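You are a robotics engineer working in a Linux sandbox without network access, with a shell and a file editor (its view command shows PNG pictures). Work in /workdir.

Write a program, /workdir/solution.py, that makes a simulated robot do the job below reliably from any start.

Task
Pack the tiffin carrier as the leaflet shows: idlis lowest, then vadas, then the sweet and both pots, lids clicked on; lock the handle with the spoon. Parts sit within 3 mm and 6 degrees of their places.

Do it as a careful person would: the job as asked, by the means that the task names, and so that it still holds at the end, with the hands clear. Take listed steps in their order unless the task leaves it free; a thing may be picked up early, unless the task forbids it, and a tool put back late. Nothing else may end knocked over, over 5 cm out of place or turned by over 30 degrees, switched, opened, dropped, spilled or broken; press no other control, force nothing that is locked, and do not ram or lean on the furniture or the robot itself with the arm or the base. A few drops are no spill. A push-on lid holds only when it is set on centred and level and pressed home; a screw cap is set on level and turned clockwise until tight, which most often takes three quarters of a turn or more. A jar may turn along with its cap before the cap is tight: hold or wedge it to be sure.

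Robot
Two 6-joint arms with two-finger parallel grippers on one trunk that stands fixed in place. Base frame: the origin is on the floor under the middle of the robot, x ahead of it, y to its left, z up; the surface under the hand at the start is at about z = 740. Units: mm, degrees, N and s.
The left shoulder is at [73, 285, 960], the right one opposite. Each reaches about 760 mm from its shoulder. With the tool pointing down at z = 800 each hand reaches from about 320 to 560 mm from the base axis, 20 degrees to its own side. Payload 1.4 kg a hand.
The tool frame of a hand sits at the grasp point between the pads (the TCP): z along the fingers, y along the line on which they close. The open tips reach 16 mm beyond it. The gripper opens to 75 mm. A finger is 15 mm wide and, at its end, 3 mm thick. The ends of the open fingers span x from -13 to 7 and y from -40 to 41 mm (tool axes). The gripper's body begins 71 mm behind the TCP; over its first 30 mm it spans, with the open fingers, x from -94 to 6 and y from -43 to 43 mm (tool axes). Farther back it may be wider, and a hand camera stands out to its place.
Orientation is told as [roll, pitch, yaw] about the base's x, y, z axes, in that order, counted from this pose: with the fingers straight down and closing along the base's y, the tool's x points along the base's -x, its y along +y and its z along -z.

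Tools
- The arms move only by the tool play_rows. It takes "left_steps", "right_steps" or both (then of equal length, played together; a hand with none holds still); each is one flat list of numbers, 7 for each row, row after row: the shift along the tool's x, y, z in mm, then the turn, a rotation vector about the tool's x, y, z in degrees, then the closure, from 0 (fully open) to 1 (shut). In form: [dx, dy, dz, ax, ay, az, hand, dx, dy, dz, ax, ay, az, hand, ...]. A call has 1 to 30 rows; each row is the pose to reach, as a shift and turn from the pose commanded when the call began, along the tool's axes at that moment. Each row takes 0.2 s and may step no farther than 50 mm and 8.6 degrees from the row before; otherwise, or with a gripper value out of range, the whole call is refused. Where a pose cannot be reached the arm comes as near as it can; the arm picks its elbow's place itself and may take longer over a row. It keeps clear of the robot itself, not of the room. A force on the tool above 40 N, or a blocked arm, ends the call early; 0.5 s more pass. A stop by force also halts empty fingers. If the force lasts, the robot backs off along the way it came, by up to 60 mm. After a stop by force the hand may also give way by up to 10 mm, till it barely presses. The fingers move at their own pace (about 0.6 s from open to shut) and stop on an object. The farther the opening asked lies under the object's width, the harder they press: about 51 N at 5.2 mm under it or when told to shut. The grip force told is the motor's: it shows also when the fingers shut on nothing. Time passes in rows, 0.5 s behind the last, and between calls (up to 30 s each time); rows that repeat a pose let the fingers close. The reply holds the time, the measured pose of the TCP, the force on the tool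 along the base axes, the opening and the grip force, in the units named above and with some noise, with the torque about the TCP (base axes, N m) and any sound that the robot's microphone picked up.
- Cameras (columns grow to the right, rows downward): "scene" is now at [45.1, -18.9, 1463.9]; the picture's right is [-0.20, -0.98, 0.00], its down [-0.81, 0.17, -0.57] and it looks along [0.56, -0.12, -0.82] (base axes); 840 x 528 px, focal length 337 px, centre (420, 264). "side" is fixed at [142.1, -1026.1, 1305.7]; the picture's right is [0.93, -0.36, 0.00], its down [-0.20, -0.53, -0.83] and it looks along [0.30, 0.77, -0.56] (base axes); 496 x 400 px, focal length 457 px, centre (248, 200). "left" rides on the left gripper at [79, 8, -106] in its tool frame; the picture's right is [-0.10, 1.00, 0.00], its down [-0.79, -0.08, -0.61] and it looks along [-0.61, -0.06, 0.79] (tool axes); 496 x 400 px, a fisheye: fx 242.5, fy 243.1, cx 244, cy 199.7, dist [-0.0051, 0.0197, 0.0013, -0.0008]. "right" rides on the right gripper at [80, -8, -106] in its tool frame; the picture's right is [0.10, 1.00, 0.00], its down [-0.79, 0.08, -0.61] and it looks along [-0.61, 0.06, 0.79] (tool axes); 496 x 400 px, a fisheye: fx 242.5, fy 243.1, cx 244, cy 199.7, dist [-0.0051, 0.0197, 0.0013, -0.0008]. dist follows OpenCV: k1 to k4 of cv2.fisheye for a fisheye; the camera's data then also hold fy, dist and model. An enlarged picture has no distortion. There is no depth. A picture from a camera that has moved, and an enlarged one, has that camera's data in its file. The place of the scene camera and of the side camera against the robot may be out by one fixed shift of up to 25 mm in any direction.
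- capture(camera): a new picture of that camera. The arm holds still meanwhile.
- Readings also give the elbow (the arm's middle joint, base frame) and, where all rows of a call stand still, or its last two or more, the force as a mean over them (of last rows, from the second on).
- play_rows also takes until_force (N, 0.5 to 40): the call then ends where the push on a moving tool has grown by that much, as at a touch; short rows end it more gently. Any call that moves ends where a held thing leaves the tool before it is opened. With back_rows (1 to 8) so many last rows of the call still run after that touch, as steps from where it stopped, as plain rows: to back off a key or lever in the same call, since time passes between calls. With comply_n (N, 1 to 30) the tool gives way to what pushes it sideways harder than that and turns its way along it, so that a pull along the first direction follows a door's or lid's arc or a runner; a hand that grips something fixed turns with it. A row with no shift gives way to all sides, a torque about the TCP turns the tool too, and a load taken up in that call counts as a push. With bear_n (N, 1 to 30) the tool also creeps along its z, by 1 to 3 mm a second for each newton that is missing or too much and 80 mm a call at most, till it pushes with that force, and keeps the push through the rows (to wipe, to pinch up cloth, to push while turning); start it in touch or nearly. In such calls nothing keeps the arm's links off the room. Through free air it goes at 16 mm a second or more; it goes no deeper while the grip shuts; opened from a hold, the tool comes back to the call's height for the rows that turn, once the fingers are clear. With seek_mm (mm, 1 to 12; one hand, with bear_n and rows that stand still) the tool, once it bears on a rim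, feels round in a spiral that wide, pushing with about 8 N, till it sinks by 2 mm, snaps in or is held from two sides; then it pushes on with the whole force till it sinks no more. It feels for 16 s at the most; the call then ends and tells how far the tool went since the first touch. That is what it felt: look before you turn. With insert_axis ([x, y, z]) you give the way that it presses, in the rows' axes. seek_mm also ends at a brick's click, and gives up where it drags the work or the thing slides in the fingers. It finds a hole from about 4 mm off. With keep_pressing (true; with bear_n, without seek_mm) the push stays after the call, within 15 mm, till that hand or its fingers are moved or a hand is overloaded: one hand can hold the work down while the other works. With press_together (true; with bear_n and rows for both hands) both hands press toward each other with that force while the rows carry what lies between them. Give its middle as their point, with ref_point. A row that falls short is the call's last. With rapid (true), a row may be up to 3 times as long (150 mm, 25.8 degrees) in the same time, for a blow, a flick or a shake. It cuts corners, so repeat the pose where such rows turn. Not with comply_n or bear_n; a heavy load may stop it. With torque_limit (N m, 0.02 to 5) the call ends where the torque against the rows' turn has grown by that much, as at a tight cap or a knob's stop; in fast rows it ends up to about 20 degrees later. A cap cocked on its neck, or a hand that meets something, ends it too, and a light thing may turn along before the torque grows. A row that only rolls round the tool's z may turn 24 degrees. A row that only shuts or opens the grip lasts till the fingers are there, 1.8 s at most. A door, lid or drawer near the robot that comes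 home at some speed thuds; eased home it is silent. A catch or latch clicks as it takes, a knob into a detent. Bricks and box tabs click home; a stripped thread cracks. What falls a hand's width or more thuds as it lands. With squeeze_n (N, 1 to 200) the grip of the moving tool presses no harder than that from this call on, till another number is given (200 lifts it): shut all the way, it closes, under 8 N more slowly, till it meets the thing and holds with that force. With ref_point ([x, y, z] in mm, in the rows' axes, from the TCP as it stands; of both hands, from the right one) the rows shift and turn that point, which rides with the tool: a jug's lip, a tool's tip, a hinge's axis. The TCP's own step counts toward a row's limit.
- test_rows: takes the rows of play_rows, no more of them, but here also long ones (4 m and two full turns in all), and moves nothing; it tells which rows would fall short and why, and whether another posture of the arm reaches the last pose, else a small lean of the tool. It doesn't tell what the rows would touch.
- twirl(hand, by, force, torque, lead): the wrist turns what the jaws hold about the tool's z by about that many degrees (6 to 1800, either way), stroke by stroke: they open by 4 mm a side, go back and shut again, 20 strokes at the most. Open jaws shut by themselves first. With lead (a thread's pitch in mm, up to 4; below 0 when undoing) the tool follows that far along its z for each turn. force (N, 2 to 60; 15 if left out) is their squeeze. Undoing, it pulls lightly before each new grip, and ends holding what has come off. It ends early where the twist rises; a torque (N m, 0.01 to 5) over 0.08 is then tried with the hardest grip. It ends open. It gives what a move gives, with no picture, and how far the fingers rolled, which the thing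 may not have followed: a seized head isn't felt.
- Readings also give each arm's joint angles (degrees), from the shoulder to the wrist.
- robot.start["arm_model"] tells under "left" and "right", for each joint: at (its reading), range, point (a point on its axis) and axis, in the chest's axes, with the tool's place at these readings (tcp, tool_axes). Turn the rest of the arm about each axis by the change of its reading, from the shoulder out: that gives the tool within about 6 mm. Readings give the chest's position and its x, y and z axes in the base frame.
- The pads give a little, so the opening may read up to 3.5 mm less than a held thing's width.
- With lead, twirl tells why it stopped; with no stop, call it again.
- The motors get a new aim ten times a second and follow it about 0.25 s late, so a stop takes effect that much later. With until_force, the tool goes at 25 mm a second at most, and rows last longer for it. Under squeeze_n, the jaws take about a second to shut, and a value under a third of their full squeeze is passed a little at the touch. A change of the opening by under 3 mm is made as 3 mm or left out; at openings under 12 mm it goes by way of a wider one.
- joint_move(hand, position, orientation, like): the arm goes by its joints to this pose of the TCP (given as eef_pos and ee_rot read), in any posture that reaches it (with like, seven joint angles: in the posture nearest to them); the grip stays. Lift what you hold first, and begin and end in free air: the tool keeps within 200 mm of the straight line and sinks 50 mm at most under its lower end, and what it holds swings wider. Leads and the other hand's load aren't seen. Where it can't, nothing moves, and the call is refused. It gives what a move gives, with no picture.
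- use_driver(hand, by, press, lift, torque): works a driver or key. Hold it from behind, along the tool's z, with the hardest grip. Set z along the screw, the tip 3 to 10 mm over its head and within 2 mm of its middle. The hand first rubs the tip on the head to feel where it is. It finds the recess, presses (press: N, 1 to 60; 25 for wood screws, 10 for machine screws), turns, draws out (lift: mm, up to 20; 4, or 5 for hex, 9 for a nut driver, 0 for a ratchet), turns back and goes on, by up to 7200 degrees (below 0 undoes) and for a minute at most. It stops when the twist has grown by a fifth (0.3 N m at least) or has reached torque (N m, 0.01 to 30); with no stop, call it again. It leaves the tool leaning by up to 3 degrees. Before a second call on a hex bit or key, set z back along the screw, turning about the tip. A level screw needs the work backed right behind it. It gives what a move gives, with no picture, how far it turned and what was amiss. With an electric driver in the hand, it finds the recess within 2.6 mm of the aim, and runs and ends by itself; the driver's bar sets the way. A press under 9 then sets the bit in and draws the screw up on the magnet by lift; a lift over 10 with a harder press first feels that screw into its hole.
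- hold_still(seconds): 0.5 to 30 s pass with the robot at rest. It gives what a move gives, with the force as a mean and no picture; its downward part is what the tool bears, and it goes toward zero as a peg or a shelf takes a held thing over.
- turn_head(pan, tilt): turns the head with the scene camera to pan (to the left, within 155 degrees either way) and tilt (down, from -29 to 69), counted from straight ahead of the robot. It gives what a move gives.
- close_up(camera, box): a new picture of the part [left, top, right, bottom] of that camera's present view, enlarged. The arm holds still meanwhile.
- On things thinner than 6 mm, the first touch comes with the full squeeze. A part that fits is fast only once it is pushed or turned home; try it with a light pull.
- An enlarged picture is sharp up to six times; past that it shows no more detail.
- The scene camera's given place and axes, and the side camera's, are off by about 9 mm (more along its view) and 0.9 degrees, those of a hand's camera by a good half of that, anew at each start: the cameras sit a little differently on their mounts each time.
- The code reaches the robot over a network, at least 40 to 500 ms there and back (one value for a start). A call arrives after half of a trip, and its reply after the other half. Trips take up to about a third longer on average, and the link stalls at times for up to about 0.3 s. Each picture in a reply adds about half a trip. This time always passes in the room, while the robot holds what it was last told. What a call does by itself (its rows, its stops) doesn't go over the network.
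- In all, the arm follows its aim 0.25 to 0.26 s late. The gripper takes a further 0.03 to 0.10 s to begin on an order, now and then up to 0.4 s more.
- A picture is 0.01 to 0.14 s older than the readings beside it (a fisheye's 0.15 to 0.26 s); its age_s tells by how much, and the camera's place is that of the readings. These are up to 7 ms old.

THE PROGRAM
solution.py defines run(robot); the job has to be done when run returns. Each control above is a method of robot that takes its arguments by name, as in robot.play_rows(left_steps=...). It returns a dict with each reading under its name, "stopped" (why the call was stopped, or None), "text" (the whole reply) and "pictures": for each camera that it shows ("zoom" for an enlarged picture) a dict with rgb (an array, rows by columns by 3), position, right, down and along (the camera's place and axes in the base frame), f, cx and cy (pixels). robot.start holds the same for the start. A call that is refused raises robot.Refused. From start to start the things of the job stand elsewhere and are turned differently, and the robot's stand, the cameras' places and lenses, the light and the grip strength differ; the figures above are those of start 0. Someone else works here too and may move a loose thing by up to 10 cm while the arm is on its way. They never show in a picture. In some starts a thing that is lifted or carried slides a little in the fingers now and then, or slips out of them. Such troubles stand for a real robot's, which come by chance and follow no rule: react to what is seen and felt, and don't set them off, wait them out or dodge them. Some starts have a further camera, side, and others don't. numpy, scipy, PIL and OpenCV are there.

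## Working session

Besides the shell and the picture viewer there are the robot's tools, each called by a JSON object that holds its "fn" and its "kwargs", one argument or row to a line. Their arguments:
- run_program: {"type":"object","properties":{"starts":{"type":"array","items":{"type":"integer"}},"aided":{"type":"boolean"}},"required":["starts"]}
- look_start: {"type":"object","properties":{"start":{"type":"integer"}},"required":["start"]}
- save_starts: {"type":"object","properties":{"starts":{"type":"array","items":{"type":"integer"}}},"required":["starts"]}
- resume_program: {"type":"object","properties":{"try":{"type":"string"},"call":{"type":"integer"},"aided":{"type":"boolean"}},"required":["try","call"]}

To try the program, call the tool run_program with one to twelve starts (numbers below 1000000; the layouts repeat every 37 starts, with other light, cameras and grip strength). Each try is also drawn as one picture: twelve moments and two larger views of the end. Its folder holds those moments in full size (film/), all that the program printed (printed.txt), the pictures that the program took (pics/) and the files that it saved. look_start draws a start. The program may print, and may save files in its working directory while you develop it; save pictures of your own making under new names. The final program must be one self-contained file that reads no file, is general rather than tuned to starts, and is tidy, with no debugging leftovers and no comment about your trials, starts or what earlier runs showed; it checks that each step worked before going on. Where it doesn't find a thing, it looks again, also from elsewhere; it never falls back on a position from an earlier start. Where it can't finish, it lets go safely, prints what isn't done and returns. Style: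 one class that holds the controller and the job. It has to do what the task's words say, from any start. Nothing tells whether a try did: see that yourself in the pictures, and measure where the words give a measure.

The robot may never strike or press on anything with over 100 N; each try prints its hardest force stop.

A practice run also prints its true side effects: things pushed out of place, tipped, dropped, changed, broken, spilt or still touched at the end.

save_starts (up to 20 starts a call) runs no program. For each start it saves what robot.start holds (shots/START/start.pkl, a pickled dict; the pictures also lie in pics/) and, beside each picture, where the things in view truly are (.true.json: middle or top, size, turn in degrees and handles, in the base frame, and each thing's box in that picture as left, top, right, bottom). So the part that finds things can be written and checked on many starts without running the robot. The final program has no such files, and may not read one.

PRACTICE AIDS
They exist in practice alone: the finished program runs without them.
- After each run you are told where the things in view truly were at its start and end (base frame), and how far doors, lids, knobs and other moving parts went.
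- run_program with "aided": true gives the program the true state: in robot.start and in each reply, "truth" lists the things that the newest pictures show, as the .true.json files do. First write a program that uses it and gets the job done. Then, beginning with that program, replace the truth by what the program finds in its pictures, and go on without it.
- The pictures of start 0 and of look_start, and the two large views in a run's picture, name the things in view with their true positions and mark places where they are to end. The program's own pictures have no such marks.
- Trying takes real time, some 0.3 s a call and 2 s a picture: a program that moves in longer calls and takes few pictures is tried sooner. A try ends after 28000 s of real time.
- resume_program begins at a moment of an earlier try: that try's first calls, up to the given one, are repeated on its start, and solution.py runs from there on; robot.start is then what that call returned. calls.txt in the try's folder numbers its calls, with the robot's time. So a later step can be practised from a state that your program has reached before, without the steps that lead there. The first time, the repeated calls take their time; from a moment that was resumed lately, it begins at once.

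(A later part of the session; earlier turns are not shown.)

```bash
cd /workdir; sed -n 1,380p src/j_job.py
```

```text
    # ------------------------------------------------------------ the job: frame and tins

    def choose(self, kind):
        """The thing that the present step is about: the nearest one of its kind, and the same on a new attempt."""
        if self.current is None:
            self.current = min(self.loose(kind), key=lambda thing: np.linalg.norm(thing.position - self.frame.position))
        return self.current

    def in_way(self, spaces):
        """How far each thing is from being in the way of the work at the frame's place."""
        (centre, radius), (side, side_radius) = self.keep_free()
        return {thing: min(space(centre)[0] - radius, space(side)[0] - side_radius if thing.shape.height > 26 else self.FREE)
                for thing, space in spaces.items()}

    def spaces(self):
        return {thing: self.view.space([thing], edge=False) for thing in self.things if thing is not self.frame}

    def choose_frame_place(self):
        """Where both arms can work on the frame, with few things in the way."""
        duties = [("left", grip(BACK + [0, 0, height], (2, 13), 90, 30)) for height in (20, 130)]
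        duties += [("right", grip(np.array([20, -53, 262]), (-8, -7), 200, 30))]
        duties += [("right", grip(FRONT_RIGHT + [0, 0, 160], (0, 10), 150, 12))]
        duties += [("right", grip(np.array([x, 0, SPOON_SEAT]), (4, 14), 180, 38)) for x in (75, 230)]
        spaces, edge, options = self.spaces(), self.view.space([]), []
        for x, y, yaw in product(range(330, 521, 10), range(-190, 111, 10), (-12, 0, 12, 24, 34)):
            spot = self.frame_place = pose((x, y, TABLE), yaw=heading([x, y] - SHOULDER["left"][:2]) - 90 + yaw)
            margin = min(joint_margin(self.joints(hand, spot @ T)) for hand, T in duties)
            if margin < 0 or edge(spot[:3, 3])[0] < 80:
                continue
            gaps = self.in_way(spaces)
            in_way = [thing for thing, gap in gaps.items() if gap < 12]
            tight = min([gaps[thing] for thing in in_way if not thing.shape.grips] + [12])
            spoon_room = self.clearance("right", spot @ duties[-1][1], 14, np.zeros((0, 3)))
            if tight > 1 and spoon_room > 8 and not any(thing.kind == "leaflet" for thing in in_way):
                room = min(gap for gap in gaps.values() if gap >= 12)
                options.append((0.7 * min(margin, 24) + 2 * min(margin, 5) + 0.2 * min(room, 40) + 0.5 * min(spoon_room, 20)
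                                + 0.7 * tight - sum(30 if thing.kind in CAKES else 5 for thing in in_way) - 0.1 * abs(yaw), spot))
        if not options:
            raise Trouble("no place for the frame within reach of both arms")
        self.frame_place = max(options, key=lambda option: option[0])[1]

    def set_up_frame(self):
        self.choose_frame_place()
        spot = self.frame_place
        for _ in range(10):
            gaps = self.in_way(self.spaces())
            thing = min((thing for thing in gaps if thing.shape.grips), key=gaps.get)
            if gaps[thing] < 9:
                self.move_aside(thing)
                continue
            hand, turned = self.fetch(self.frame, lambda: spot, 30)
            self.put_on_table(hand, spot @ turned)
            if self.frame_is_set_up():
                return
        raise Trouble("could not set the frame in its place")

    def frame_is_set_up(self):
        """Counts the empty frame's axes like those of its place; returns whether it stands there."""
        if self.frame.pose[:3, 0] @ self.frame_place[:3, 0] < 0:
            self.world.rename(self.frame, pose(yaw=180))
        return strayed(self.frame.pose, self.frame_place) < 10

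    def approach(self, hand, goal, watch):
        """Travels toward a pose, and looks before it would enter a tight place."""
        self.travel(hand, goal(), enter=False)
        if self.miss(hand, goal()) > 18:
            watch()

    def lower(self, hand, place, stages, watch):
        """Leads a load toward its place in stages, lining it up anew at each; returns False if it is held up.

        A stage is how far from the place it lies, along the frame's axes, and how closely it has to be met.
        After the first there is no room for large corrections.
        """
        for i, (offset, within) in enumerate(stages):
            goal = lambda: shifted(self.tool_for(hand, place()), self.frame.pose[:3, :3] @ offset)
            if self.miss(hand, goal()) > 5 and not self.feel(hand, goal()):
                return False
            for _ in range(3):
                self.world.loosen(self.held[hand], [0.3] * 6)
                watch()
                miss = self.miss(hand, goal())
                if i and miss > 8:
                    return False
                self.reach(hand, goal(), within, step=3)
                if miss < within + 2:
                    break
        return True

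    def insert(self, hand, place, stages, watch):
        """Leads a load through its stages, anew from above if it is held up."""
        load = self.held[hand]
        for _ in range(3):
            if self.lower(hand, place, stages, watch):
                return
            self.lift_clear(hand)
            self.nudged()
            self.world.loosen(load, [2] * 6)
            self.look_at_load(hand)
            poses = [shifted(self.tool_for(hand, place()), self.frame.pose[:3, :3] @ offset) for offset, _ in stages]
            if self.room_along(hand, poses + [self.tool_for(hand, place())], self.arms[hand].gap, self.things_skin()) < 1:
                break
        raise Trouble(f"the {load.kind} does not go to its place")

    def seat(self, hand, place, depth=5.0, trims=0):
        """Sets the load down from just above its place, and trims so many times what it then lies beside that."""
        goal = self.tool_for(hand, place)
        command = raised(goal, -depth)
        for _ in range(1 + trims):
            self.glide(hand, command, step=1.5)
            short = (goal[:3, 3] - self.arms[hand].position) * [1, 1, 0]
            self.note("seat", self.arms[hand].position - goal[:3, 3])
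            if np.linalg.norm(short) < 0.6:
                break
            command = shifted(command, np.clip(short, -2, 2))

    def nudged(self):
        """Allows for the frame having slid a little under a touch."""
        self.world.loosen(self.frame, [1.2, 1.2, 0, 0, 0, 0.8])

    def watcher(self, cameras, things, centre, half):
        """A function that measures things from these cameras round a point of the frame; the first must be seen."""
        def watch():
            seen = [thing for camera in cameras for thing in self.look(camera, things, moved(self.frame.pose, centre), half)]
            if things[0] not in seen:
                raise Trouble(f"the {things[0].kind} is not where it was")
        return watch

    def leave_on_frame(self, hand, turned, rise, extra):
        """Lets go of a part of the carrier, which from now on goes with the frame."""
        thing = self.held[hand]
        self.release(hand, rise, extra)
        self.world.attach(thing, self.frame)
        self.world.rename(thing, turned)
        self.world.loosen(thing, [1, 1, 2, 1.5, 1.5, 1])
        self.nudged()

    def confirm_seat(self, hand, thing, seen, height):
        """Checks that a part was seen lying level in the middle of the frame at this height."""
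        off = to_vector(pose(-height * UP) @ thing.local)
        self.note(thing.kind, "off", off)
        if thing not in seen:
            self.fallen = hand, thing
        if thing not in seen or (np.abs(off[:3]) > [4, 4, 2.8]).any() or lean(thing.local) > 2.5:
            raise Trouble(f"the {thing.kind} is not seated")
        self.rest_on(thing, self.frame, height)

    def stack_tin(self, level):
        if not self.tins and not self.frame_is_set_up():
            self.set_up_frame()
        tin, frame = self.choose("tin"), self.frame
        floor = BASE_FLOOR + level * TIN_PITCH
        over = UPRIGHT_TOP - floor
        upright_grips = [grip for grip in tin.shape.grips if lean(grip) > 147]
        hand, turned = self.fetch(tin, lambda: raised(frame.pose, floor), over + 20, grips=upright_grips)
        place = lambda: raised(frame.pose, floor) @ turned
        aside = 32 * np.sign((turned @ inverse(tin.local))[1, 3])

        def watch():
            if frame not in self.look(hand, [tin, frame] + self.tins[-1:], moved(tin.pose, 10 * UP), 105) and \
                    tin.position[2] > TABLE + UPRIGHT_TOP and not self.look_at("scene", frame):
                raise Trouble("the frame is not where it was")

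        # The tin's lower edge goes down beside the uprights' tops, where it cannot catch on them.
        stages = [((0, aside, over + 16), 2), ((0, aside, over - 16), 2), ((0, 0, over - 16), 1.5), ((0, 0, 10), 1.2)]
        self.travel(hand, self.tool_for(hand, frame.pose @ pose((0, aside, floor + over + 18)) @ turned))
        self.insert(hand, place, stages, watch)
        self.seat(hand, place())
        self.leave_on_frame(hand, turned, 50, 14)
        self.confirm_seat(hand, tin, self.inspect(hand, tin, [frame]), floor)
        self.disregarded |= set(self.contents() if self.tins else ())
        self.tins.append(tin)

    def inspect(self, hand, top, others, wanted=None):
        """Looks down on the topmost part and on other things, from a second place too if the wanted one is not found.

        Returns those that were found.
        """
        centre = moved(top.pose, 0.5 * top.shape.height * UP)
        azimuth, seen = heading(centre - SHOULDER[hand]), []
        for swings, tilts, least in (((0,), (6, 16, 26), 0.42), ((-50, 50), (14, 24), 0.34)):
            ways = [aimed(azimuth + swing, tilt)[:, 2] for swing, tilt in product(swings, tilts)]
            self.travel(hand, self.viewpoint(hand, centre, ways, (180, 220, 260)))
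            seen += self.look(hand, [top] + others, centre, 85, least)
            if (wanted or top) in seen:
                break
        return seen

    # ------------------------------------------------------------ the job: what goes into the tins

    def contents(self):
        return [thing for thing in self.things if thing.parent is self.tins[-1]]

    @staticmethod
    def hands_for(piece):
        return ["left"] if piece.kind in CAKES else HANDS

    def way_to_shift(self, piece, move):
        """The grip with most room in which a piece can be moved by a little within its tin, or None."""
        points, best, best_value = self.things_skin([piece], piece.position), None, -self.FREE
        for way, S in product(self.all_ways(piece.shape.grips, self.hands_for(piece)), turns_of(piece.shape)):
            T, cost = piece.pose @ S @ way.grip, 0.03 * abs(lean(way.grip) - 160)
            poses = [raised(shifted(T, share * move), rise) for rise in (0, 20, 45) for share in (0, 1)]
            room = min(self.room_along(way.hand, poses, self.opening(piece), points, floor=max(best_value + cost, 1)), 8)
            if room > max(best_value + cost, 1):
                best, best_value = SimpleNamespace(**vars(way), symmetry=S), room - cost
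        self.note("shift", piece.kind, move, best_value)
        return best

    def set_in(self, thing, support, spot):
        """Sets a thing down in the topmost tin, at a spot of that tin or of a pot in it; returns the hand.

        One that lies in the tin near its spot is only just lifted.
        """
        tin = self.tins[-1]
        over, move = tin.position[2] + TIN_HEIGHT - moved(support.pose, spot)[2], moved(support.pose, spot) - thing.position
        way = self.way_to_shift(thing, move) if thing.parent is support and np.linalg.norm(move) < 8 else None
        only_shift = way is not None and self.grasp(thing, way)
        if only_shift:
            hand, turned = way.hand, pose(yaw=heading((inverse(tin.pose) @ thing.pose)[:, 0]))
        else:
            hand, turned = self.fetch(thing, lambda: support.pose @ pose(spot), over + 15, self.hands_for(thing))
        place = lambda: support.pose @ pose(spot) @ turned
        watch = self.watcher([hand], [tin, thing] + self.contents(), tin.local[:3, 3] + 45 * UP, 85)
        if only_shift:
            self.glide(hand, raised(self.arms[hand].pose, 8), step=2)
            self.world.loosen(thing, [0.5] * 6)
            watch()
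        else:
            # A thing whose place is close to the wall passes the rim a little farther in.
            outward = moved(inverse(self.frame.pose), place()[:3, 3]) * [1, 1, 0]
            inward = -unit(outward) * np.clip(np.linalg.norm(outward) + thing.shape.width / 2 - 50, 0, 3.2)
            self.approach(hand, lambda: raised(self.tool_for(hand, place()), over + 10), watch)
            self.insert(hand, place, [(inward + (over + 10) * UP, 1.3), (inward + 18 * UP, 1.3)], watch)
        self.reach(hand, raised(self.tool_for(hand, place()), 7), 0.7, step=3)
        self.seat(hand, place(), 3.5, trims=2)
        self.release(hand, over + 8, 4.5)
        self.world.attach(thing, tin)
        self.world.loosen(thing, [1.5, 1.5, 2, 3, 3, 1])
        if support is tin:
            self.rest_on(thing, tin, TIN_FLOOR)
        self.nudged()
        return hand

    def check_tin(self, hand, thing):
        """Measures all that lies in the topmost tin; this thing must be among it."""
        for piece in self.contents():
            self.world.loosen(piece, [1, 1, 0, 0, 0, 0])
        others = [thing] + [piece for piece in self.contents() if piece is not thing]
        if thing not in self.inspect(hand, self.tins[-1], others, thing):
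            self.fallen = hand, thing
            raise Trouble(f"the {thing.kind} does not lie in the tin as it should")

    def fork(self, cake, way, R, lift):
        """The pose in which both fingertips touch a cake, and by how many degrees the way lies within their V."""
        tips, across, rings = FORK @ R.T, np.cross(UP, way), cake.shape.bodies[0][0][::40]
        rise = lift - tips[..., 2].min()
        radii = np.interp(tips[..., 2] + rise, rings[:, 2], rings[:, 0], right=0)
        offsets = np.arange(-16, 16.1, 0.25)
        chords = radii ** 2 - (tips @ across - offsets[:, None, None]) ** 2
        ahead = np.where(chords > 0, tips @ way + np.sqrt(np.abs(chords)), -self.FREE).max(2)
        i = 2 + np.abs(ahead[2:-2, 0] - ahead[2:-2, 1]).argmin()
        slopes = np.arctan(ahead[i + 2] - ahead[i - 2]) / DEG
        T = pose(cake.position - ahead[i].max() * way - offsets[i] * across + rise * UP, R)
        return T, min(slopes.max(), -slopes.min())

    def plan_push(self, cake, aim):
        """The stroke that brings a cake nearest to its aim with room for the hand: way, tool axes and height."""
        points, best = self.things_skin([cake], cake.position), (-20.0, None)
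        for off in (0, 12, -12, 25, -25, 40, -40, 55, -55):
            way, length = along(heading(aim) + off), np.linalg.norm(aim) * np.cos(off * DEG)
            cost, path = 0.25 * abs(off), cake.position + np.outer(np.linspace(0, length, 8), way)
            apart = cdist(path[:, :2], np.reshape([piece.position[:2] for piece in self.contents() if piece is not cake], (-1, 2)))
            if (apart < np.minimum(cake.shape.width + 0.8, apart[0] - 0.2)).any():
                continue
            for yaw, tilt, side, lift in product((0, 8, -8, 16, -16), (30, 36, 42, 47), (0, 6, -6, 12, -12, 17, -17), (10, 13)):
                R = aimed(heading(-way) + yaw, tilt, side)
                if cost > 8 - best[0] or joint_margin(self.joints("left", pose(cake.position, R))) < 2:
                    continue
                T, within = self.fork(cake, way, R, lift)
                bonus = 0.25 * min(within - 10, 0) - cost
                if within > 3:
                    stroke = [shifted(T, way * length), shifted(T, -3 * way), raised(T, 25), raised(T, 55)]
                    room = self.room_along("left", stroke, FORK_GAP, points, floor=max(best[0] - bonus, 1.5))
                    if room > max(best[0] - bonus, 1.5):
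                        best = min(room, 8) + bonus, (way, R, lift)
        self.note("push", aim, best[0], *([heading(best[1][0]) - heading(aim), to_polar(pose(cake.position, best[1][1]))[4:],
                                          heading(-best[1][1][:, 0]) - heading(-best[1][0])] if best[1] else []))
        return best[1]

    def push(self, cake, spot, allowance):
        """Slides a cake toward a spot of its tin with the two left fingertips, which are led by an allowance.

        Returns how far the cake ends from where they should have brought it, or None if there is no room.
        """
        hand, arm, tin = "left", self.arms["left"], self.tins[-1]
        aim = lambda: (moved(tin.pose, spot) - cake.position) * [1, 1, 0]
        plan = self.plan_push(cake, aim())
        if plan is None:
            return None
        way, R, lift = plan
        touch = lambda: shifted(self.fork(cake, way, R, lift)[0], -tin.pose[:3, :3] @ allowance)
        start = lambda height: raised(shifted(touch(), -3.5 * way), height)
        watch = self.watcher([hand], [tin, cake], tin.local[:3, 3] + 40 * UP, 85)
        self.make_way(hand)
        self.set_gap(hand, FORK_GAP)
        self.approach(hand, partial(start, 50), watch)
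        for height in (50, 18):
            if not self.feel(hand, start(height)):
                raise Trouble(f"something is in the way of the fingers beside the {cake.kind}")
            watch()
        self.reach(hand, start(18), 1.5)
        self.reach(hand, start(0), 0.8, step=3)
        first, stroke = touch(), aim() if abs(wrap(heading(aim()) - heading(way))) < 10 else way * (aim() @ way)
        end = command = shifted(first, stroke - 0.3 * way)
        for _ in range(4):
            self.glide(hand, command, step=1.5)
            short = (end[:3, 3] - arm.position) * [1, 1, 0.5]
            if np.linalg.norm(short[:2]) < 0.5 or short @ way < -0.2:
                break
            command = shifted(command, 0.8 * np.clip(short, -2, 2))
        went = (arm.position - first[:3, 3]) * [1, 1, 0]
        self.note("pushed", went - stroke, self.reply["left_wrist_force"])
        self.play(hand, [raised(shifted(end, -back * way), height) for back, height in (
            (2, 0), (4, 1), (5, 4), (5, 9), (5, 16), (5, 26), (5, 38), (5, 50))])
        return self.check_slide(hand, cake, went)

    def check_slide(self, hand, piece, way):
        """Measures a piece that was to slide this way; returns how far it lies from there."""
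        self.world.rename(piece, pose(inverse(piece.pose)[:3, :3] @ way))
        self.world.loosen(piece, np.array([1, 1, 0, 0, 0, 0]) * (1.5 + 0.07 * np.linalg.norm(way)))
        self.nudged()
        expected = piece.local[:3, 3].copy()
        self.check_tin(hand, piece)
        self.note("slide error", self.off(piece, expected))
        return self.off(piece, expected)

    def touch_top(self, piece, stroke):
        """Brings shut fingers just over a piece, where they have room for a stroke; returns the hand and its pose on it."""
        tin, points = self.tins[-1], self.things_skin([piece], piece.position)
        touch = lambda *way: grip(piece.position + piece.shape.height * UP, FINGERTIP, *way)
        best = (-self.FREE, 0, None, None)

        def improved(hand, way):
            T, cost = touch(*way), 0.06 * np.abs(way[1:]).sum()
            poses = [shifted(T, stroke - 3 * UP), raised(T, -3), shifted(T, stroke + 40 * UP), raised(T, 40)]
            room = min(self.room_along(hand, poses, 0, points, floor=max(best[0] + cost, -1)), 10)
            return (room - cost, room, hand, way) if room > max(best[0] + cost, -1) else best

        for hand, *way in product(self.hands_for(piece), range(0, 360, 15), (0, 8, 16, 24, 32), (0, 11, -11, 20, -20)):
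            best = improved(hand, np.array(way, float))
        for scale, step in product((1, 1, 0.5) if best[2] else (), product((-6, 0, 6), (-4, 0, 4), (-3, 0, 3))):
            best = improved(best[2], best[3] + scale * np.array(step))
        _, room, hand, way = best
        if room < 1.5:
            raise Trouble(f"no room for the fingers on the {piece.kind}")
        self.note("touch", hand, room, way)
        self.make_way(hand)
        self.set_gap(hand, 0, squeeze_n=30)
        self.travel(hand, raised(touch(*way), 45))
        self.watcher([hand], [tin, piece], tin.local[:3, 3] + 45 * UP, 85)()
        if self.reach(hand, raised(touch(*way), 5), 1.0) > 4:
            raise Trouble(f"something is in the way of the fingers over the {piece.kind}")
        return hand, touch(*way)

    def lift_off(self, hand, command):
        """Takes the push off the fingers and draws them up from where they are."""
        here = self.arms[hand].pose
        self.play(hand, [blend(command, here, share) for share in (0.3, 0.6, 0.8, 1)] + [raised(here, up) for up in (3, 8, 16, 28, 45)])
        self.nudged()

    def drag(self, piece, spot):
        """Slides a piece to a spot of its tin under a light touch of the shut fingers."""
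        aim = lambda: (moved(self.tins[-1].pose, spot) - piece.position) * [1, 1, 0]
        hand, touch = self.touch_top(piece, aim())
        arm, stroke, command = self.arms[hand], aim(), raised(touch, -self.LIGHT)
        self.glide(hand, command, step=1.5)
        start, onward = arm.position, stroke
        self.note("touched", start - touch[:3, 3], self.reply[hand + "_wrist_force"])
```

```bash
cd /workdir; sed -n 381,720p src/j_job.py
```

```text
        for _ in range(5):
            shares = np.linspace(0, 1, 2 + int(np.linalg.norm(onward) / 1.5))[1:]
            self.play(hand, [shifted(command, share * onward) for share in shares])
            command, short = shifted(command, onward), (start + stroke - arm.position) * [1, 1, 0]
            self.note("dragged", stroke, short, arm.position[2] - touch[2, 3], self.reply[hand + "_wrist_force"])
            if np.linalg.norm(short) < 0.5:
                break
            onward = np.clip(0.9 * short, -3, 3)
        went = (arm.position - start) * [1, 1, 0]
        self.lift_off(hand, command)
        self.check_slide(hand, piece, went)

    def off(self, piece, spot):
        """How far a piece lies beside its spot."""
        return (piece.local[:3, 3] - spot) * [1, 1, 0]

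    def put_right(self, piece):
        """One try at bringing a piece to its spot; what it then is off by is allowed for the next time.

        Beside the front spots the fingers have no room round a cake, so it is pushed there. It cannot be
        pushed back from the wall, so a long push stops short of the spot.
        """
        spot, allowance = self.homes[piece], self.allowances[piece]
        distance = np.linalg.norm(self.off(piece, spot))
        if piece.kind not in CAKES or spot[1] > 0:
            self.check_tin(self.set_in(piece, self.tins[-1], spot - allowance), piece)
            error, gain = self.off(piece, spot), 0.5
        elif distance > 16:
            error, gain = self.push(piece, spot + [-1.6 * np.sign(spot[0]), 7, 0], allowance), 0.3
        else:
            error, gain = self.push(piece, spot, allowance), 0.65
        if error is not None:
            self.allowances[piece] = np.clip(allowance + gain * error, -2.3, 2.3)
        elif distance > 2.4:
            self.drag(piece, spot)

    def tidy_tin(self, newest, within):
        """Moves the pieces in the topmost tin till all lie at their spots, the newest one within so much if it can."""
        for attempt in range(11):
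            excess = {piece: np.linalg.norm(self.off(piece, self.homes[piece]))
                      - min((within if piece is newest else 2.3) + 0.15 * attempt, 2.9)
                      for piece in self.contents() if piece in self.homes}
            self.note("off", *[self.off(piece, self.homes[piece])[:2] for piece in excess], self.allowances[newest][:2])
            worst = max(excess, key=excess.get)
            if excess[worst] < 0:
                return
            self.put_right(worst)
        raise Trouble(f"the {worst.kind} is not at its place")

    def put_in(self, kind, spot, first=None):
        """Brings a piece to its spot of the topmost tin; a cake for the front is first set down where there is room."""
        piece, tin = self.choose(kind), self.tins[-1]
        # A tin has a little play in the frame; half of that is made up for.
        spot = spot - np.clip(0.5 * tin.local[:3, 3], -0.7, 0.7) * [1, 1, 0]
        self.homes[piece], self.allowances[piece] = spot, spot * [0.025, 0.025, 0] * (first is None)
        first = spot - self.allowances[piece] if first is None else np.array(first)
        self.check_tin("left" if piece.parent is tin else self.set_in(piece, tin, first), piece)
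        self.tidy_tin(piece, 1.5 if kind in CAKES and spot[1] < 0 else 1.8)

    def press(self, cap):
        """Presses a pot's lid straight down with the shut fingers, till it snaps or the push is too hard."""
        hand, touch = self.touch_top(cap, np.zeros(3))
        arm, command = self.arms[hand], raised(touch, -3)
        self.glide(hand, command, step=1.5)
        start, rest = arm.position, np.array(self.reply[hand + "_wrist_force"]) * [0.5, 0.5, 0]
        for deeper in [8] * 4 + [5] * 22:
            force = self.reply[hand + "_wrist_force"] - rest
            self.note("press", arm.position - touch[:3, 3], command[:3, 3] - touch[:3, 3], force)
            if self.snapped or force[2] > 31:
                break
            command = shifted(command, np.r_[np.clip(0.6 * (force + start - arm.position)[:2], -3, 3), -deeper])
            self.play(hand, [command] * 2)
        self.lift_off(hand, command)
        self.world.loosen(cap, [1.5, 1.5, 3, 2, 2, 0])
        return hand

    def cap_pot(self, spot):
        """Sets a lid on the pot at this spot and presses it home; from then on the two are one piece."""
        cap, tin = self.choose("cap"), self.tins[-1]
        pot = min((thing for thing in self.things if thing.kind == "pot"),
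                  key=lambda pot: np.linalg.norm(pot.position - moved(tin.pose, spot)))
        for _ in range(3):
            if pot.parent is cap:
                break
            self.snapped = False
            self.check_tin(self.set_in(cap, pot, (CAP_SEAT + 2) * UP), cap)
            self.note("cap on pot", to_vector(inverse(pot.pose) @ cap.pose))
            hand = self.press(cap)
            if self.snapped:
                self.world.rename(cap, pose(-CAP_SEAT * UP))
                self.rest_on(cap, tin, TIN_FLOOR)
                self.world.put(pot, pose(), np.full(6, 0.1), cap)
                self.disregarded.add(pot)
                cap.shape, self.homes[cap], self.allowances[cap] = CLOSED_POT, self.homes[pot], spot * [0.025, 0.025, 0]
            self.check_tin(hand, cap)
        if pot.parent is not cap:
            raise Trouble("a pot's lid does not click on")
        self.tidy_tin(cap, 2.1)

    # ------------------------------------------------------------ the job: closing the carrier

    def put_lid(self):
        """The lid only just fits between the uprights: it goes down beside them and slides in."""
        lid, frame = self.choose("lid"), self.frame
        over = UPRIGHT_TOP - LID_SEAT
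        hand, turned = self.fetch(lid, lambda: raised(frame.pose, LID_SEAT), over + 15)
        place = lambda: raised(frame.pose, LID_SEAT) @ turned
        aside = 30 * np.sign(moved(inverse(frame.pose), SHOULDER[hand])[1])
        watch = self.watcher([hand, "scene"], [frame, self.tins[-1], lid], (LID_SEAT + 25) * UP, 100)
        self.travel(hand, self.tool_for(hand, frame.pose @ pose((0, aside, UPRIGHT_TOP + 15)) @ turned))
        self.insert(hand, place, [((0, aside, over + 12), 1.5), ((0, aside, 18), 1.0), ((0, 0, 14), 0.7)], watch)
        self.seat(hand, place())
        self.leave_on_frame(hand, pose(), 45, 12)
        self.confirm_seat(hand, lid, self.inspect(hand, lid, [frame]), LID_SEAT)
        self.disregarded |= set(self.contents())

    def watch_from_side(self, busy):
        """Sets the left camera where it sees the near upright's top from the side, clear of the right hand's poses."""
        centre = moved(self.frame.pose, [UPRIGHT_X - 15, 0, SPOON_SEAT])
        ways = [self.frame.pose[:3, :3] @ aimed(yaw, tilt)[:, 2] for yaw in (90, 75) for tilt in (52, 62)]
        avoid = np.vstack([moved(T, GRIPPER_SKIN) for T in busy])
        self.travel("left", self.viewpoint("left", centre, ways, (200, 240, 280), avoid))

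    def wiggle_down(self, hand, touch):
        """Works the handle's slots over the uprights' tops, which they meet at this pose; returns whether it sank."""
        across = self.frame.pose[:3, 0]
        for swings in ([0, 0, 0], [2, -2, 3, -3, 4, -4, 0]):
            self.play(hand, [raised(shifted(touch, swing * across), -min(2 + 2.5 * i, 7)) for i, swing in enumerate(swings)])
            self.note("wiggle", self.arms[hand].position - touch[:3, 3], self.reply[hand + "_wrist_force"])
            if self.arms[hand].position[2] < touch[2, 3] - 4.5:
                return True
        return False

    def put_handle(self):
        handle, frame = self.choose("handle"), self.frame
        over = UPRIGHT_TOP - HANDLE_SEAT
        hand, turned = self.fetch(handle, lambda: raised(frame.pose, HANDLE_SEAT), over + 15, ("right",))
        place = lambda: raised(frame.pose, HANDLE_SEAT) @ turned
        self.travel(hand, raised(self.tool_for(hand, place()), over + 15))
        self.watch_from_side([self.tool_for(hand, place())])
        watch = self.watcher([hand, "left"], [frame, handle], [20, 0, UPRIGHT_TOP - 10], 100)
        for _ in range(4):
            self.insert(hand, place, [((over + 10) * UP, 1.2), ((over + 3) * UP, 0.5)], watch)
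            if self.wiggle_down(hand, raised(self.tool_for(hand, place()), over)):
                break
            self.lift_clear(hand)
            self.nudged()
            self.world.loosen(handle, [2] * 6)
        else:
            raise Trouble("the handle does not go over the uprights")
        self.insert(hand, place, [(7 * UP, 1.5)], watch)
        self.seat(hand, place())
        self.leave_on_frame(hand, turned, 40, 14)
        centre = moved(frame.pose, HANDLE_SEAT * UP)
        seen = self.look("left", [frame, handle], centre, 100) + self.look(hand, [frame, handle])
        self.confirm_seat(hand, handle, seen, HANDLE_SEAT)

    def spoon_at(self, tip, rise=0.0):
        """The spoon's pose on its way through the uprights, by the place of its tip along the frame."""
        return self.frame.pose @ pose((tip + SPOON_TIP, 0, SPOON_SEAT + rise), yaw=180)

    def lead_spoon(self, hand, spoon):
        """Leads the spoon's tip from stop to stop, each just before or just behind something that it has to pass."""
        for tip, rise in ((UPRIGHT_X + 16, 3), (UPRIGHT_X + 5, 1.2), (UPRIGHT_X - 8, 1.2), (34, 1), (-34, 1),
                          (-UPRIGHT_X + 7, 1), (-UPRIGHT_X - 7, 1)):
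            middle = [(tip + UPRIGHT_X) / 2 + 15, 0, SPOON_SEAT - 10]
            watch = self.watcher(["left", "scene"], [self.frame, spoon], middle, 125)
            if not self.lower(hand, partial(self.spoon_at, tip), [(rise * UP, 0.6)], watch):
                return False
            self.note("spoon", to_vector(inverse(self.spoon_at(tip)) @ spoon.pose))
        return True

    def thread_spoon(self):
        """Takes the spoon by its neck and threads it through both uprights, as far as the fingers let it."""
        spoon, hand = self.choose("spoon"), "right"
        neck = [grip(np.array([SPOON_NECK + 8, 0, 3]), (4.5, 13.5), 0, tilt) for tilt in (34, 38)]
        self.fetch(spoon, lambda: self.spoon_at(UPRIGHT_X + 20), 20, (hand,), neck)
        self.travel(hand, self.tool_for(hand, self.spoon_at(UPRIGHT_X + 22, 8)))
        self.watch_from_side([self.tool_for(hand, self.spoon_at(tip)) for tip in (-70, 0, 80)])
        for _ in range(3):
            if self.lead_spoon(hand, spoon):
                self.leave_on_frame(hand, pose(), 30, 10)
                return
            self.lift_clear(hand)
            self.nudged()
            self.world.loosen(spoon, [2] * 6)
            self.look_at_load(hand)
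        raise Trouble("the spoon does not go through the uprights")

    def push_spoon_home(self):
        spoon, hand = next(thing for thing in self.things if thing.kind == "spoon"), "right"
        bowl = lambda: spoon.pose @ grip(np.array([-75, 0, 4]), (1, 9), 0, 36)
        watch = self.watcher(["left", "scene"], [spoon, self.frame], [40, 0, SPOON_SEAT - 10], 125)
        for _ in range(4):
            self.world.loosen(spoon, [1.5, 0.5, 0.5, 1, 0.5, 0.5])
            watch()
            short = spoon.local[0, 3] - SPOON_HOME
            self.note("spoon", to_vector(inverse(self.spoon_at(SPOON_HOME - SPOON_TIP)) @ spoon.pose))
            if abs(short) < 1.3:
                return
            self.set_gap(hand, 44)
            self.reach(hand, raised(bowl(), 25), 1.5)
            self.reach(hand, bowl(), 0.7, step=4)
            self.set_gap(hand, 0, squeeze_n=12)
            end = shifted(self.arms[hand].pose, -short * self.frame.pose[:3, 0])
            self.reach(hand, end, 0.6, step=1.5)
            self.set_gap(hand, 44)
            self.glide(hand, raised(end, 30))
            self.world.rename(spoon, pose((short, 0, 0)))
            self.nudged()
        raise Trouble("the spoon is not pushed home")

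    # ------------------------------------------------------------ the job as a whole

    def note(self, *words):
        pass

    def get_ready(self):
        for hand in HANDS:
            self.park(hand)
        self.find_all()

    def steps(self):
        """The job in the leaflet's order: what each step is called, and the step."""
        steps = [("finding the parts", self.get_ready),
                 ("checking the hands", lambda: [self.calibrate(hand) for hand in HANDS]),
                 ("the frame", self.set_up_frame)]
        for level, kind in enumerate(CAKES):
            steps += [(f"the tin for the {kind}s", partial(self.stack_tin, level)),
                      (f"the first {kind}", partial(self.put_in, kind, FRONT_LEFT, (-13, 12, TIN_FLOOR))),
                      (f"the second {kind}", partial(self.put_in, kind, FRONT_RIGHT, (14.5, 15.5, TIN_FLOOR))),
                      (f"the third {kind}", partial(self.put_in, kind, BACK))]
        return steps + [
            ("the top tin", partial(self.stack_tin, 2)),
            ("the sweet", partial(self.put_in, "laddoo", BACK)),
            ("the first pot", partial(self.put_in, "pot", FRONT_LEFT)),
            ("the second pot", partial(self.put_in, "pot", FRONT_RIGHT)),
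            ("the first pot's lid", partial(self.cap_pot, FRONT_LEFT)),
            ("the second pot's lid", partial(self.cap_pot, FRONT_RIGHT)),
            ("the carrier's lid", self.put_lid),
            ("the handle", self.put_handle),
            ("threading the spoon", self.thread_spoon),
            ("pushing the spoon home", self.push_spoon_home),
            ("clearing the hands", lambda: [self.park(hand) for hand in HANDS[::-1]])]

    def empty_hand(self, hand):
        """Draws a hand up from where it works and puts its load, if it has one, on a free spot of the table."""
        thing = self.held[hand]
        if self.arms[hand].position[2] < TABLE + 240:
            self.lift_clear(hand)
        if thing is not None:
            self.make_way(hand)
            holding = lambda grip: [SimpleNamespace(hand=hand, grip=grip, take_room=self.FREE)]
            level = self.way_to_table(thing, holding(inverse(thing.local)))
            way = level or self.way_to_table(thing, holding(self.grips[hand]))
            if way is None:
                raise Trouble(f"no free spot for the {thing.kind}")
            place = way.place
            if not level:
                # It has swung round in the fingers too far to be set down level.
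                place = place @ self.grips[hand] @ thing.local
                place = raised(place, max(TABLE + 2 - moved(place, thing.shape.skin)[:, 2].min(), 2))
            self.put_on_table(hand, place)

    def find_in_carrier(self, hand, thing):
        """Looks for a thing on or in the topmost part of the carrier, at each height at which it could lie."""
        top, small = (self.tins or [self.frame])[-1], thing.shape.radius < 50
        heights = {"tin": [TIN_PITCH if self.tins else BASE_FLOOR], "lid": [TIN_PITCH], "spoon": [],
                   "handle": [HANDLE_SEAT - top.local[2, 3]], "cap": [TIN_FLOOR + CAP_SEAT + 2, TIN_FLOOR, TIN_FLOOR + 12]
                   }.get(thing.kind, [TIN_FLOOR, TIN_FLOOR + 20])
        last = inverse(top.pose) @ thing.pose
        for doubt, height in product((1, 5), heights):
            guess = pose(np.r_[last[:2, 3] * small, height], yaw=heading(last[:, 0]))
            self.world.put(thing, guess, [11, 11, doubt, doubt, doubt, 5], top)
            if thing in self.inspect(hand, top, [thing]) and thing.local[2, 3] > min(heights) - 3 and not (small and (
                    np.linalg.norm(thing.local[:2, 3]) + thing.shape.width / 2 > 59
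                    or any(np.linalg.norm(piece.position - thing.position) < 18 for piece in self.contents()
                           if piece is not thing and piece.kind == thing.kind))):
                self.world.attach(thing, top if small else self.frame)
                return True
        return False

    def find_fallen(self):
        """Looks for a thing that got away: in the carrier if it was over that, else on the table."""
        hand, thing = self.fallen
        near = thing is not self.frame and np.linalg.norm((thing.position - self.frame.position)[:2]) < 70
        if not (near and self.find_in_carrier(hand, thing)):
            self.world.attach(thing, None)
            self.find_again(thing)
        self.fallen = None

    def recover(self):
        """Gets both hands empty and clear, and finds out anew where things are."""
        for hand in HANDS:
            self.empty_hand(hand)
        if self.tins:
            self.find_stack()
        if self.fallen:
            self.find_fallen()
        if self.frame:
            self.survey([kind for kind, shape in SHAPES.items() if shape.grips and self.loose(kind)
                         and not (self.tins and kind == "frame")])

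    def attempt(self, name, step):
        """Does a step, anew if it goes wrong; returns whether it is done."""
        self.current, self.tried = None, []
        for tries in range(self.TRIES):
            try:
                if tries:
                    self.recover()
                step()
                return True
            except Exception as trouble:
                print(f"{name}: {trouble}")
        return False

    def give_up(self):
        for hand in HANDS:
            for move in (self.empty_hand, self.park):
                try:
                    move(hand)
                except Exception as trouble:
                    print(f"clearing the {hand} hand: {trouble}")

    def pack(self):
        steps = self.steps()
        for done, (name, step) in enumerate(steps):
            if not self.attempt(name, step):
                self.give_up()
                print("Not done: " + ", ".join(name for name, _ in steps[done:]))
                return
        print("The tiffin carrier is packed and locked.")


def run(robot):
    TiffinPacker(robot).pack()
```

```bash
cd /workdir; sed -n 28,70p src/i_carry.py; cat src/a_geometry.py
```

```text
        """Rates hands and grips for a thing as it lies, or as it would lie at another pose."""
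        at = thing.pose if at is None else at
        points, rated = self.things_skin([thing], at[:3, 3]), []
        for way in ways:
            rise = self.hover(thing, way.grip)
            room, T = self.best_of(way.hand, thing, way.grip, [at @ S for S in turns_of(thing.shape)],
                                   points, (0, rise, rise / 2), self.opening(thing))
            if T is not None:
                rated.append(SimpleNamespace(**{**vars(way), "take_room": room, "symmetry": inverse(at) @ T}))
        return rated

    def ways_to_put(self, thing, ways, place, rise):
        """Rates hands and grips for setting a thing down at a place, coming from this high above; the best first."""
        points, rated = self.things_skin([thing], place[:3, 3]), []
        for way in ways:
            room, T = self.best_of(way.hand, thing, way.grip, [place @ S for S in turns_of(thing.shape)],
                                   points, (0, rise, rise / 3, 2 * rise / 3), thing.shape.width + 6)
            if T is not None:
                rated.append(SimpleNamespace(**{**vars(way), "put_room": room, "place": T}))
        return sorted(rated, key=lambda way: -way.put_room)

    def tuned(self, thing, way, rise):
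        """Searches round a way of setting down a round thing for the turn, lean and pad point with most room."""
        pinch, place, points = thing.shape.pinch, way.place, self.things_skin([thing], way.place[:3, 3])
        here = np.r_[0, to_polar(way.grip)[4:], 0]
        low, high = [-40, -10, -pinch.side, -pinch.play], [40, 50, pinch.side, pinch.play]
        for scale in (1, 1, 1, 0.5, 0.5):
            for trial in np.unique(np.clip(here + scale * np.array(list(product(
                    (-5, 0, 5), (-4, 0, 4), (-2, 0, 2), (-2, 0, 2)))), low, high), axis=0):
                T, grip = place @ pose(yaw=trial[0]), pinch.grip(*trial[1:])
                room = self.room_along(way.hand, [raised(T @ grip, rise * share) for share in (0, 1, 0.33, 0.67)],
                                       thing.shape.width + 6, points, floor=way.put_room + 0.1)
                if room > way.put_room + 0.1:
                    here, way = trial, SimpleNamespace(hand=way.hand, grip=grip, place=T, put_room=room)
        return way

    @staticmethod
    def merit(way):
        """Room counts most; then an upright hand, whose camera sees more."""
        return (min(way.take_room, 8) + min(way.put_room, 12) + 0.1 * min(way.take_room, way.put_room, 20)
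                - 0.03 * abs(lean(way.grip) - 160))

    @staticmethod
"""Packs a three-tier tiffin carrier with two arms, in the order of its leaflet."""
from contextlib import suppress
from functools import cache, partial
from itertools import pairwise, product
from types import SimpleNamespace

import cv2
import numpy as np
from scipy import ndimage
from scipy.sparse.csgraph import dijkstra
from scipy.spatial import ConvexHull, cKDTree
from scipy.spatial.distance import cdist
from scipy.spatial.transform import Rotation

cv2.setNumThreads(1)

DEG = np.pi / 180
UP = np.array([0.0, 0.0, 1.0])


# ---------------------------------------------------------------- rigid motions (mm, degrees)

def turn(axis, angle):
    """Rotation matrix about coordinate axis 0, 1 or 2."""
    i, j = (axis + 1) % 3, (axis + 2) % 3
    R = np.eye(3)
    R[i, i] = R[j, j] = np.cos(angle * DEG)
    R[j, i] = np.sin(angle * DEG)
    R[i, j] = -R[j, i]
    return R


def pose(position=(0, 0, 0), rotation=None, yaw=0.0):
    T = np.eye(4)
    T[:3, :3] = turn(2, yaw) if rotation is None else rotation
    T[:3, 3] = position
    return T


def inverse(T):
    return pose(-T[:3, :3].T @ T[:3, 3], T[:3, :3].T)


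def moved(T, points):
    return np.asarray(points, float) @ T[:3, :3].T + T[:3, 3]


def shifted(T, by):
    return pose(T[:3, 3] + by, T[:3, :3])


def from_vector(v):
    return pose(v[:3], cv2.Rodrigues(np.asarray(v[3:6], float) * DEG)[0])


def to_vector(T):
    return np.r_[T[:3, 3], Rotation.from_matrix(T[:3, :3]).as_rotvec(degrees=True)]


def trued(T):
    """The pose without the rounding errors in its axes."""
    return from_vector(to_vector(T))


def twists(T):
    """Columns: what small shifts and turns along T's own axes are in the outer frame."""
    R, (x, y, z) = T[:3, :3], T[:3, 3]
    A = np.zeros((6, 6))
    A[:3, :3] = A[3:, 3:] = R
    A[:3, 3:] = np.array([[0, -z, y], [z, 0, -x], [-y, x, 0]]) @ R * DEG
    return A


def unit(v):
    v = np.asarray(v, float)
    return v / np.maximum(np.linalg.norm(v, axis=-1, keepdims=True), 1e-9)


def heading(v):
    return np.arctan2(v[1], v[0]) / DEG


def along(angle):
    return np.array([np.cos(angle * DEG), np.sin(angle * DEG), 0.0])


def wrap(angle, period=360.0):
    return (angle + period / 2) % period - period / 2


def lean(T):
    return np.arccos(np.clip(T[2, 2], -1, 1)) / DEG


# ---------------------------------------------------------------- an arm, counted from its shoulder

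HANDS = ("left", "right")
SHOULDER = {"left": np.array([60.0, 300.0, 960.0]), "right": np.array([60.0, -300.0, 960.0])}
SHOULDER_OUT, UPPER_ARM, FOREARM, WRIST_LINK, FOREARM_BEND = 20.0, 264.0, 252.25, 74.0, 13.76
WRIST_TO_TCP = np.array([44.0, 0.0, 166.3])
TOOL_DOWN = np.diag([-1.0, 1.0, -1.0])
FULL_GAP = 75.0
# Joints: swing, shoulder, elbow, wrist pitch, wrist side tilt, roll.
JOINT_LOW = np.array([-140.0, -88.0, FOREARM_BEND + 14.5, -80.0, -88.0, -118.0])
JOINT_HIGH = np.array([140.0, 118.0, 175.0, 80.0, 88.0, 118.0])
STAND = np.array([146.0, 375, 1010])  # how far the robot's own stand reaches ahead, sideways and up
OVERRUN = 3.0  # how far a correction may go beyond that range
LEAD_LIMIT = np.array([5, 5, 8, 2, 2, 2])
SHAKE = np.outer([1, -0.8, 0.6, -0.45, 0.3, -0.15, 0], [0.4, 1.2, -0.8, 0.5, -0.5, 0.5])


def arm_chain(q):
    """The tool's pose, a point on each joint's axis, and the axes."""
    out, side = along(q[0]), along(q[0] + 90)
    rises = np.array([90 - q[1], 90 + FOREARM_BEND - q[1] - q[2], 90 - q[1] - q[2] - q[3]]) * DEG
    points = [0 * out, SHOULDER_OUT * out]
    for length, rise in zip((UPPER_ARM, FOREARM, WRIST_LINK), rises):
        points.append(points[-1] + length * (np.cos(rise) * out + np.sin(rise) * UP))
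    link = turn(2, q[0]) @ turn(1, q[1] + q[2] + q[3] - 180)
    R = link @ turn(0, q[4]) @ TOOL_DOWN @ turn(2, q[5])
    return (pose(points[-1] + R @ WRIST_TO_TCP, R), np.array(points + points[-1:]),
            np.array([UP, side, side, side, link[:, 0], R[:, 2]]))


def joints_for(T):
    """Joint angles for a tool pose; beyond reach the elbow's angle comes out below its range."""
    wrist = T[:3, 3] - T[:3, :3] @ WRIST_TO_TCP
    swing = heading(wrist)
    R = turn(2, -swing) @ T[:3, :3]
    tilt, side = np.arctan2(R[0, 2], -R[2, 2]) / DEG, np.arcsin(np.clip(R[1, 2], -1, 1)) / DEG
    roll = heading((turn(1, -tilt) @ turn(0, side) @ TOOL_DOWN).T @ R[:, 0])
    out = np.hypot(*wrist[:2]) - SHOULDER_OUT - WRIST_LINK * np.sin(tilt * DEG)
    up = wrist[2] + WRIST_LINK * np.cos(tilt * DEG)
    cosine = (out ** 2 + up ** 2 - UPPER_ARM ** 2 - FOREARM ** 2) / (2 * UPPER_ARM * FOREARM)
    bend = np.arccos(np.clip(cosine, -1, 1))
    shoulder = 90 - (np.arctan2(up, out) + np.arctan2(
        FOREARM * np.sin(bend), UPPER_ARM + FOREARM * np.cos(bend))) / DEG
    elbow = bend / DEG + FOREARM_BEND
    return np.array([swing, shoulder, elbow, 180 - tilt - shoulder - elbow, side, roll])


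def joint_margin(q):
    return min((q - JOINT_LOW).min(), (JOINT_HIGH - q).min())


def aimed(yaw, tilt, side=0.0):
    """Tool axes: the fingers tilted from straight down toward the heading yaw, and sideways."""
    return turn(2, yaw) @ turn(1, -tilt) @ turn(0, side) @ TOOL_DOWN


def to_polar(T):
    """A tool pose as azimuth, radius, height, yaw against the azimuth, tilt and side tilt."""
    R, azimuth = T[:3, :3] @ TOOL_DOWN, heading(T[:3, 3])
    return np.array([azimuth, np.hypot(*T[:2, 3]), T[2, 3], wrap(heading(R[:, 0]) - azimuth),
                     np.arcsin(R[2, 0]) / DEG, np.arctan2(R[2, 1], R[2, 2]) / DEG])


def from_polar(v):
    return pose(v[1] * along(v[0]) + v[2] * UP, aimed(v[0] + v[3], v[4], v[5]))


def steps_between(A, B, shift, angle):
    """How many steps of at most this shift and angle lead from one pose to another."""
    way = to_vector(inverse(A) @ B)
    return int(np.ceil(max(np.linalg.norm(way[:3]) / shift, np.linalg.norm(way[3:]) / angle, 1e-3)))


def blend(A, B, share):
    way = to_vector(inverse(A) @ B)
    return A @ from_vector(share * way)


# ---------------------------------------------------------------- cameras

def camera_pose(picture):
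    return trued(pose(picture["position"], np.c_[picture["right"], picture["down"], picture["along"]]))


def project(lens, points):
    """Pixels of points given in the camera's axes."""
    p = np.atleast_2d(points)
    if lens.get("model") == "fisheye":
        radius = np.maximum(np.hypot(p[:, 0], p[:, 1]), 1e-9)
        angle = np.arctan2(radius, p[:, 2])
        scale = angle * np.polyval(np.r_[lens["dist"][::-1], 1], angle ** 2) / radius
    else:
        scale = 1 / np.maximum(p[:, 2], 1e-3)
    return p[:, :2] * scale[:, None] * [lens["f"], lens.get("fy", lens["f"])] + [lens["cx"], lens["cy"]]


def sample(image, pixels):
    """Bilinear look-up at an (n, m, 2) array of pixel positions."""
    return cv2.remap(image, (pixels - 0.5).astype(np.float32), None, cv2.INTER_LINEAR,
                     borderMode=cv2.BORDER_REPLICATE)
```

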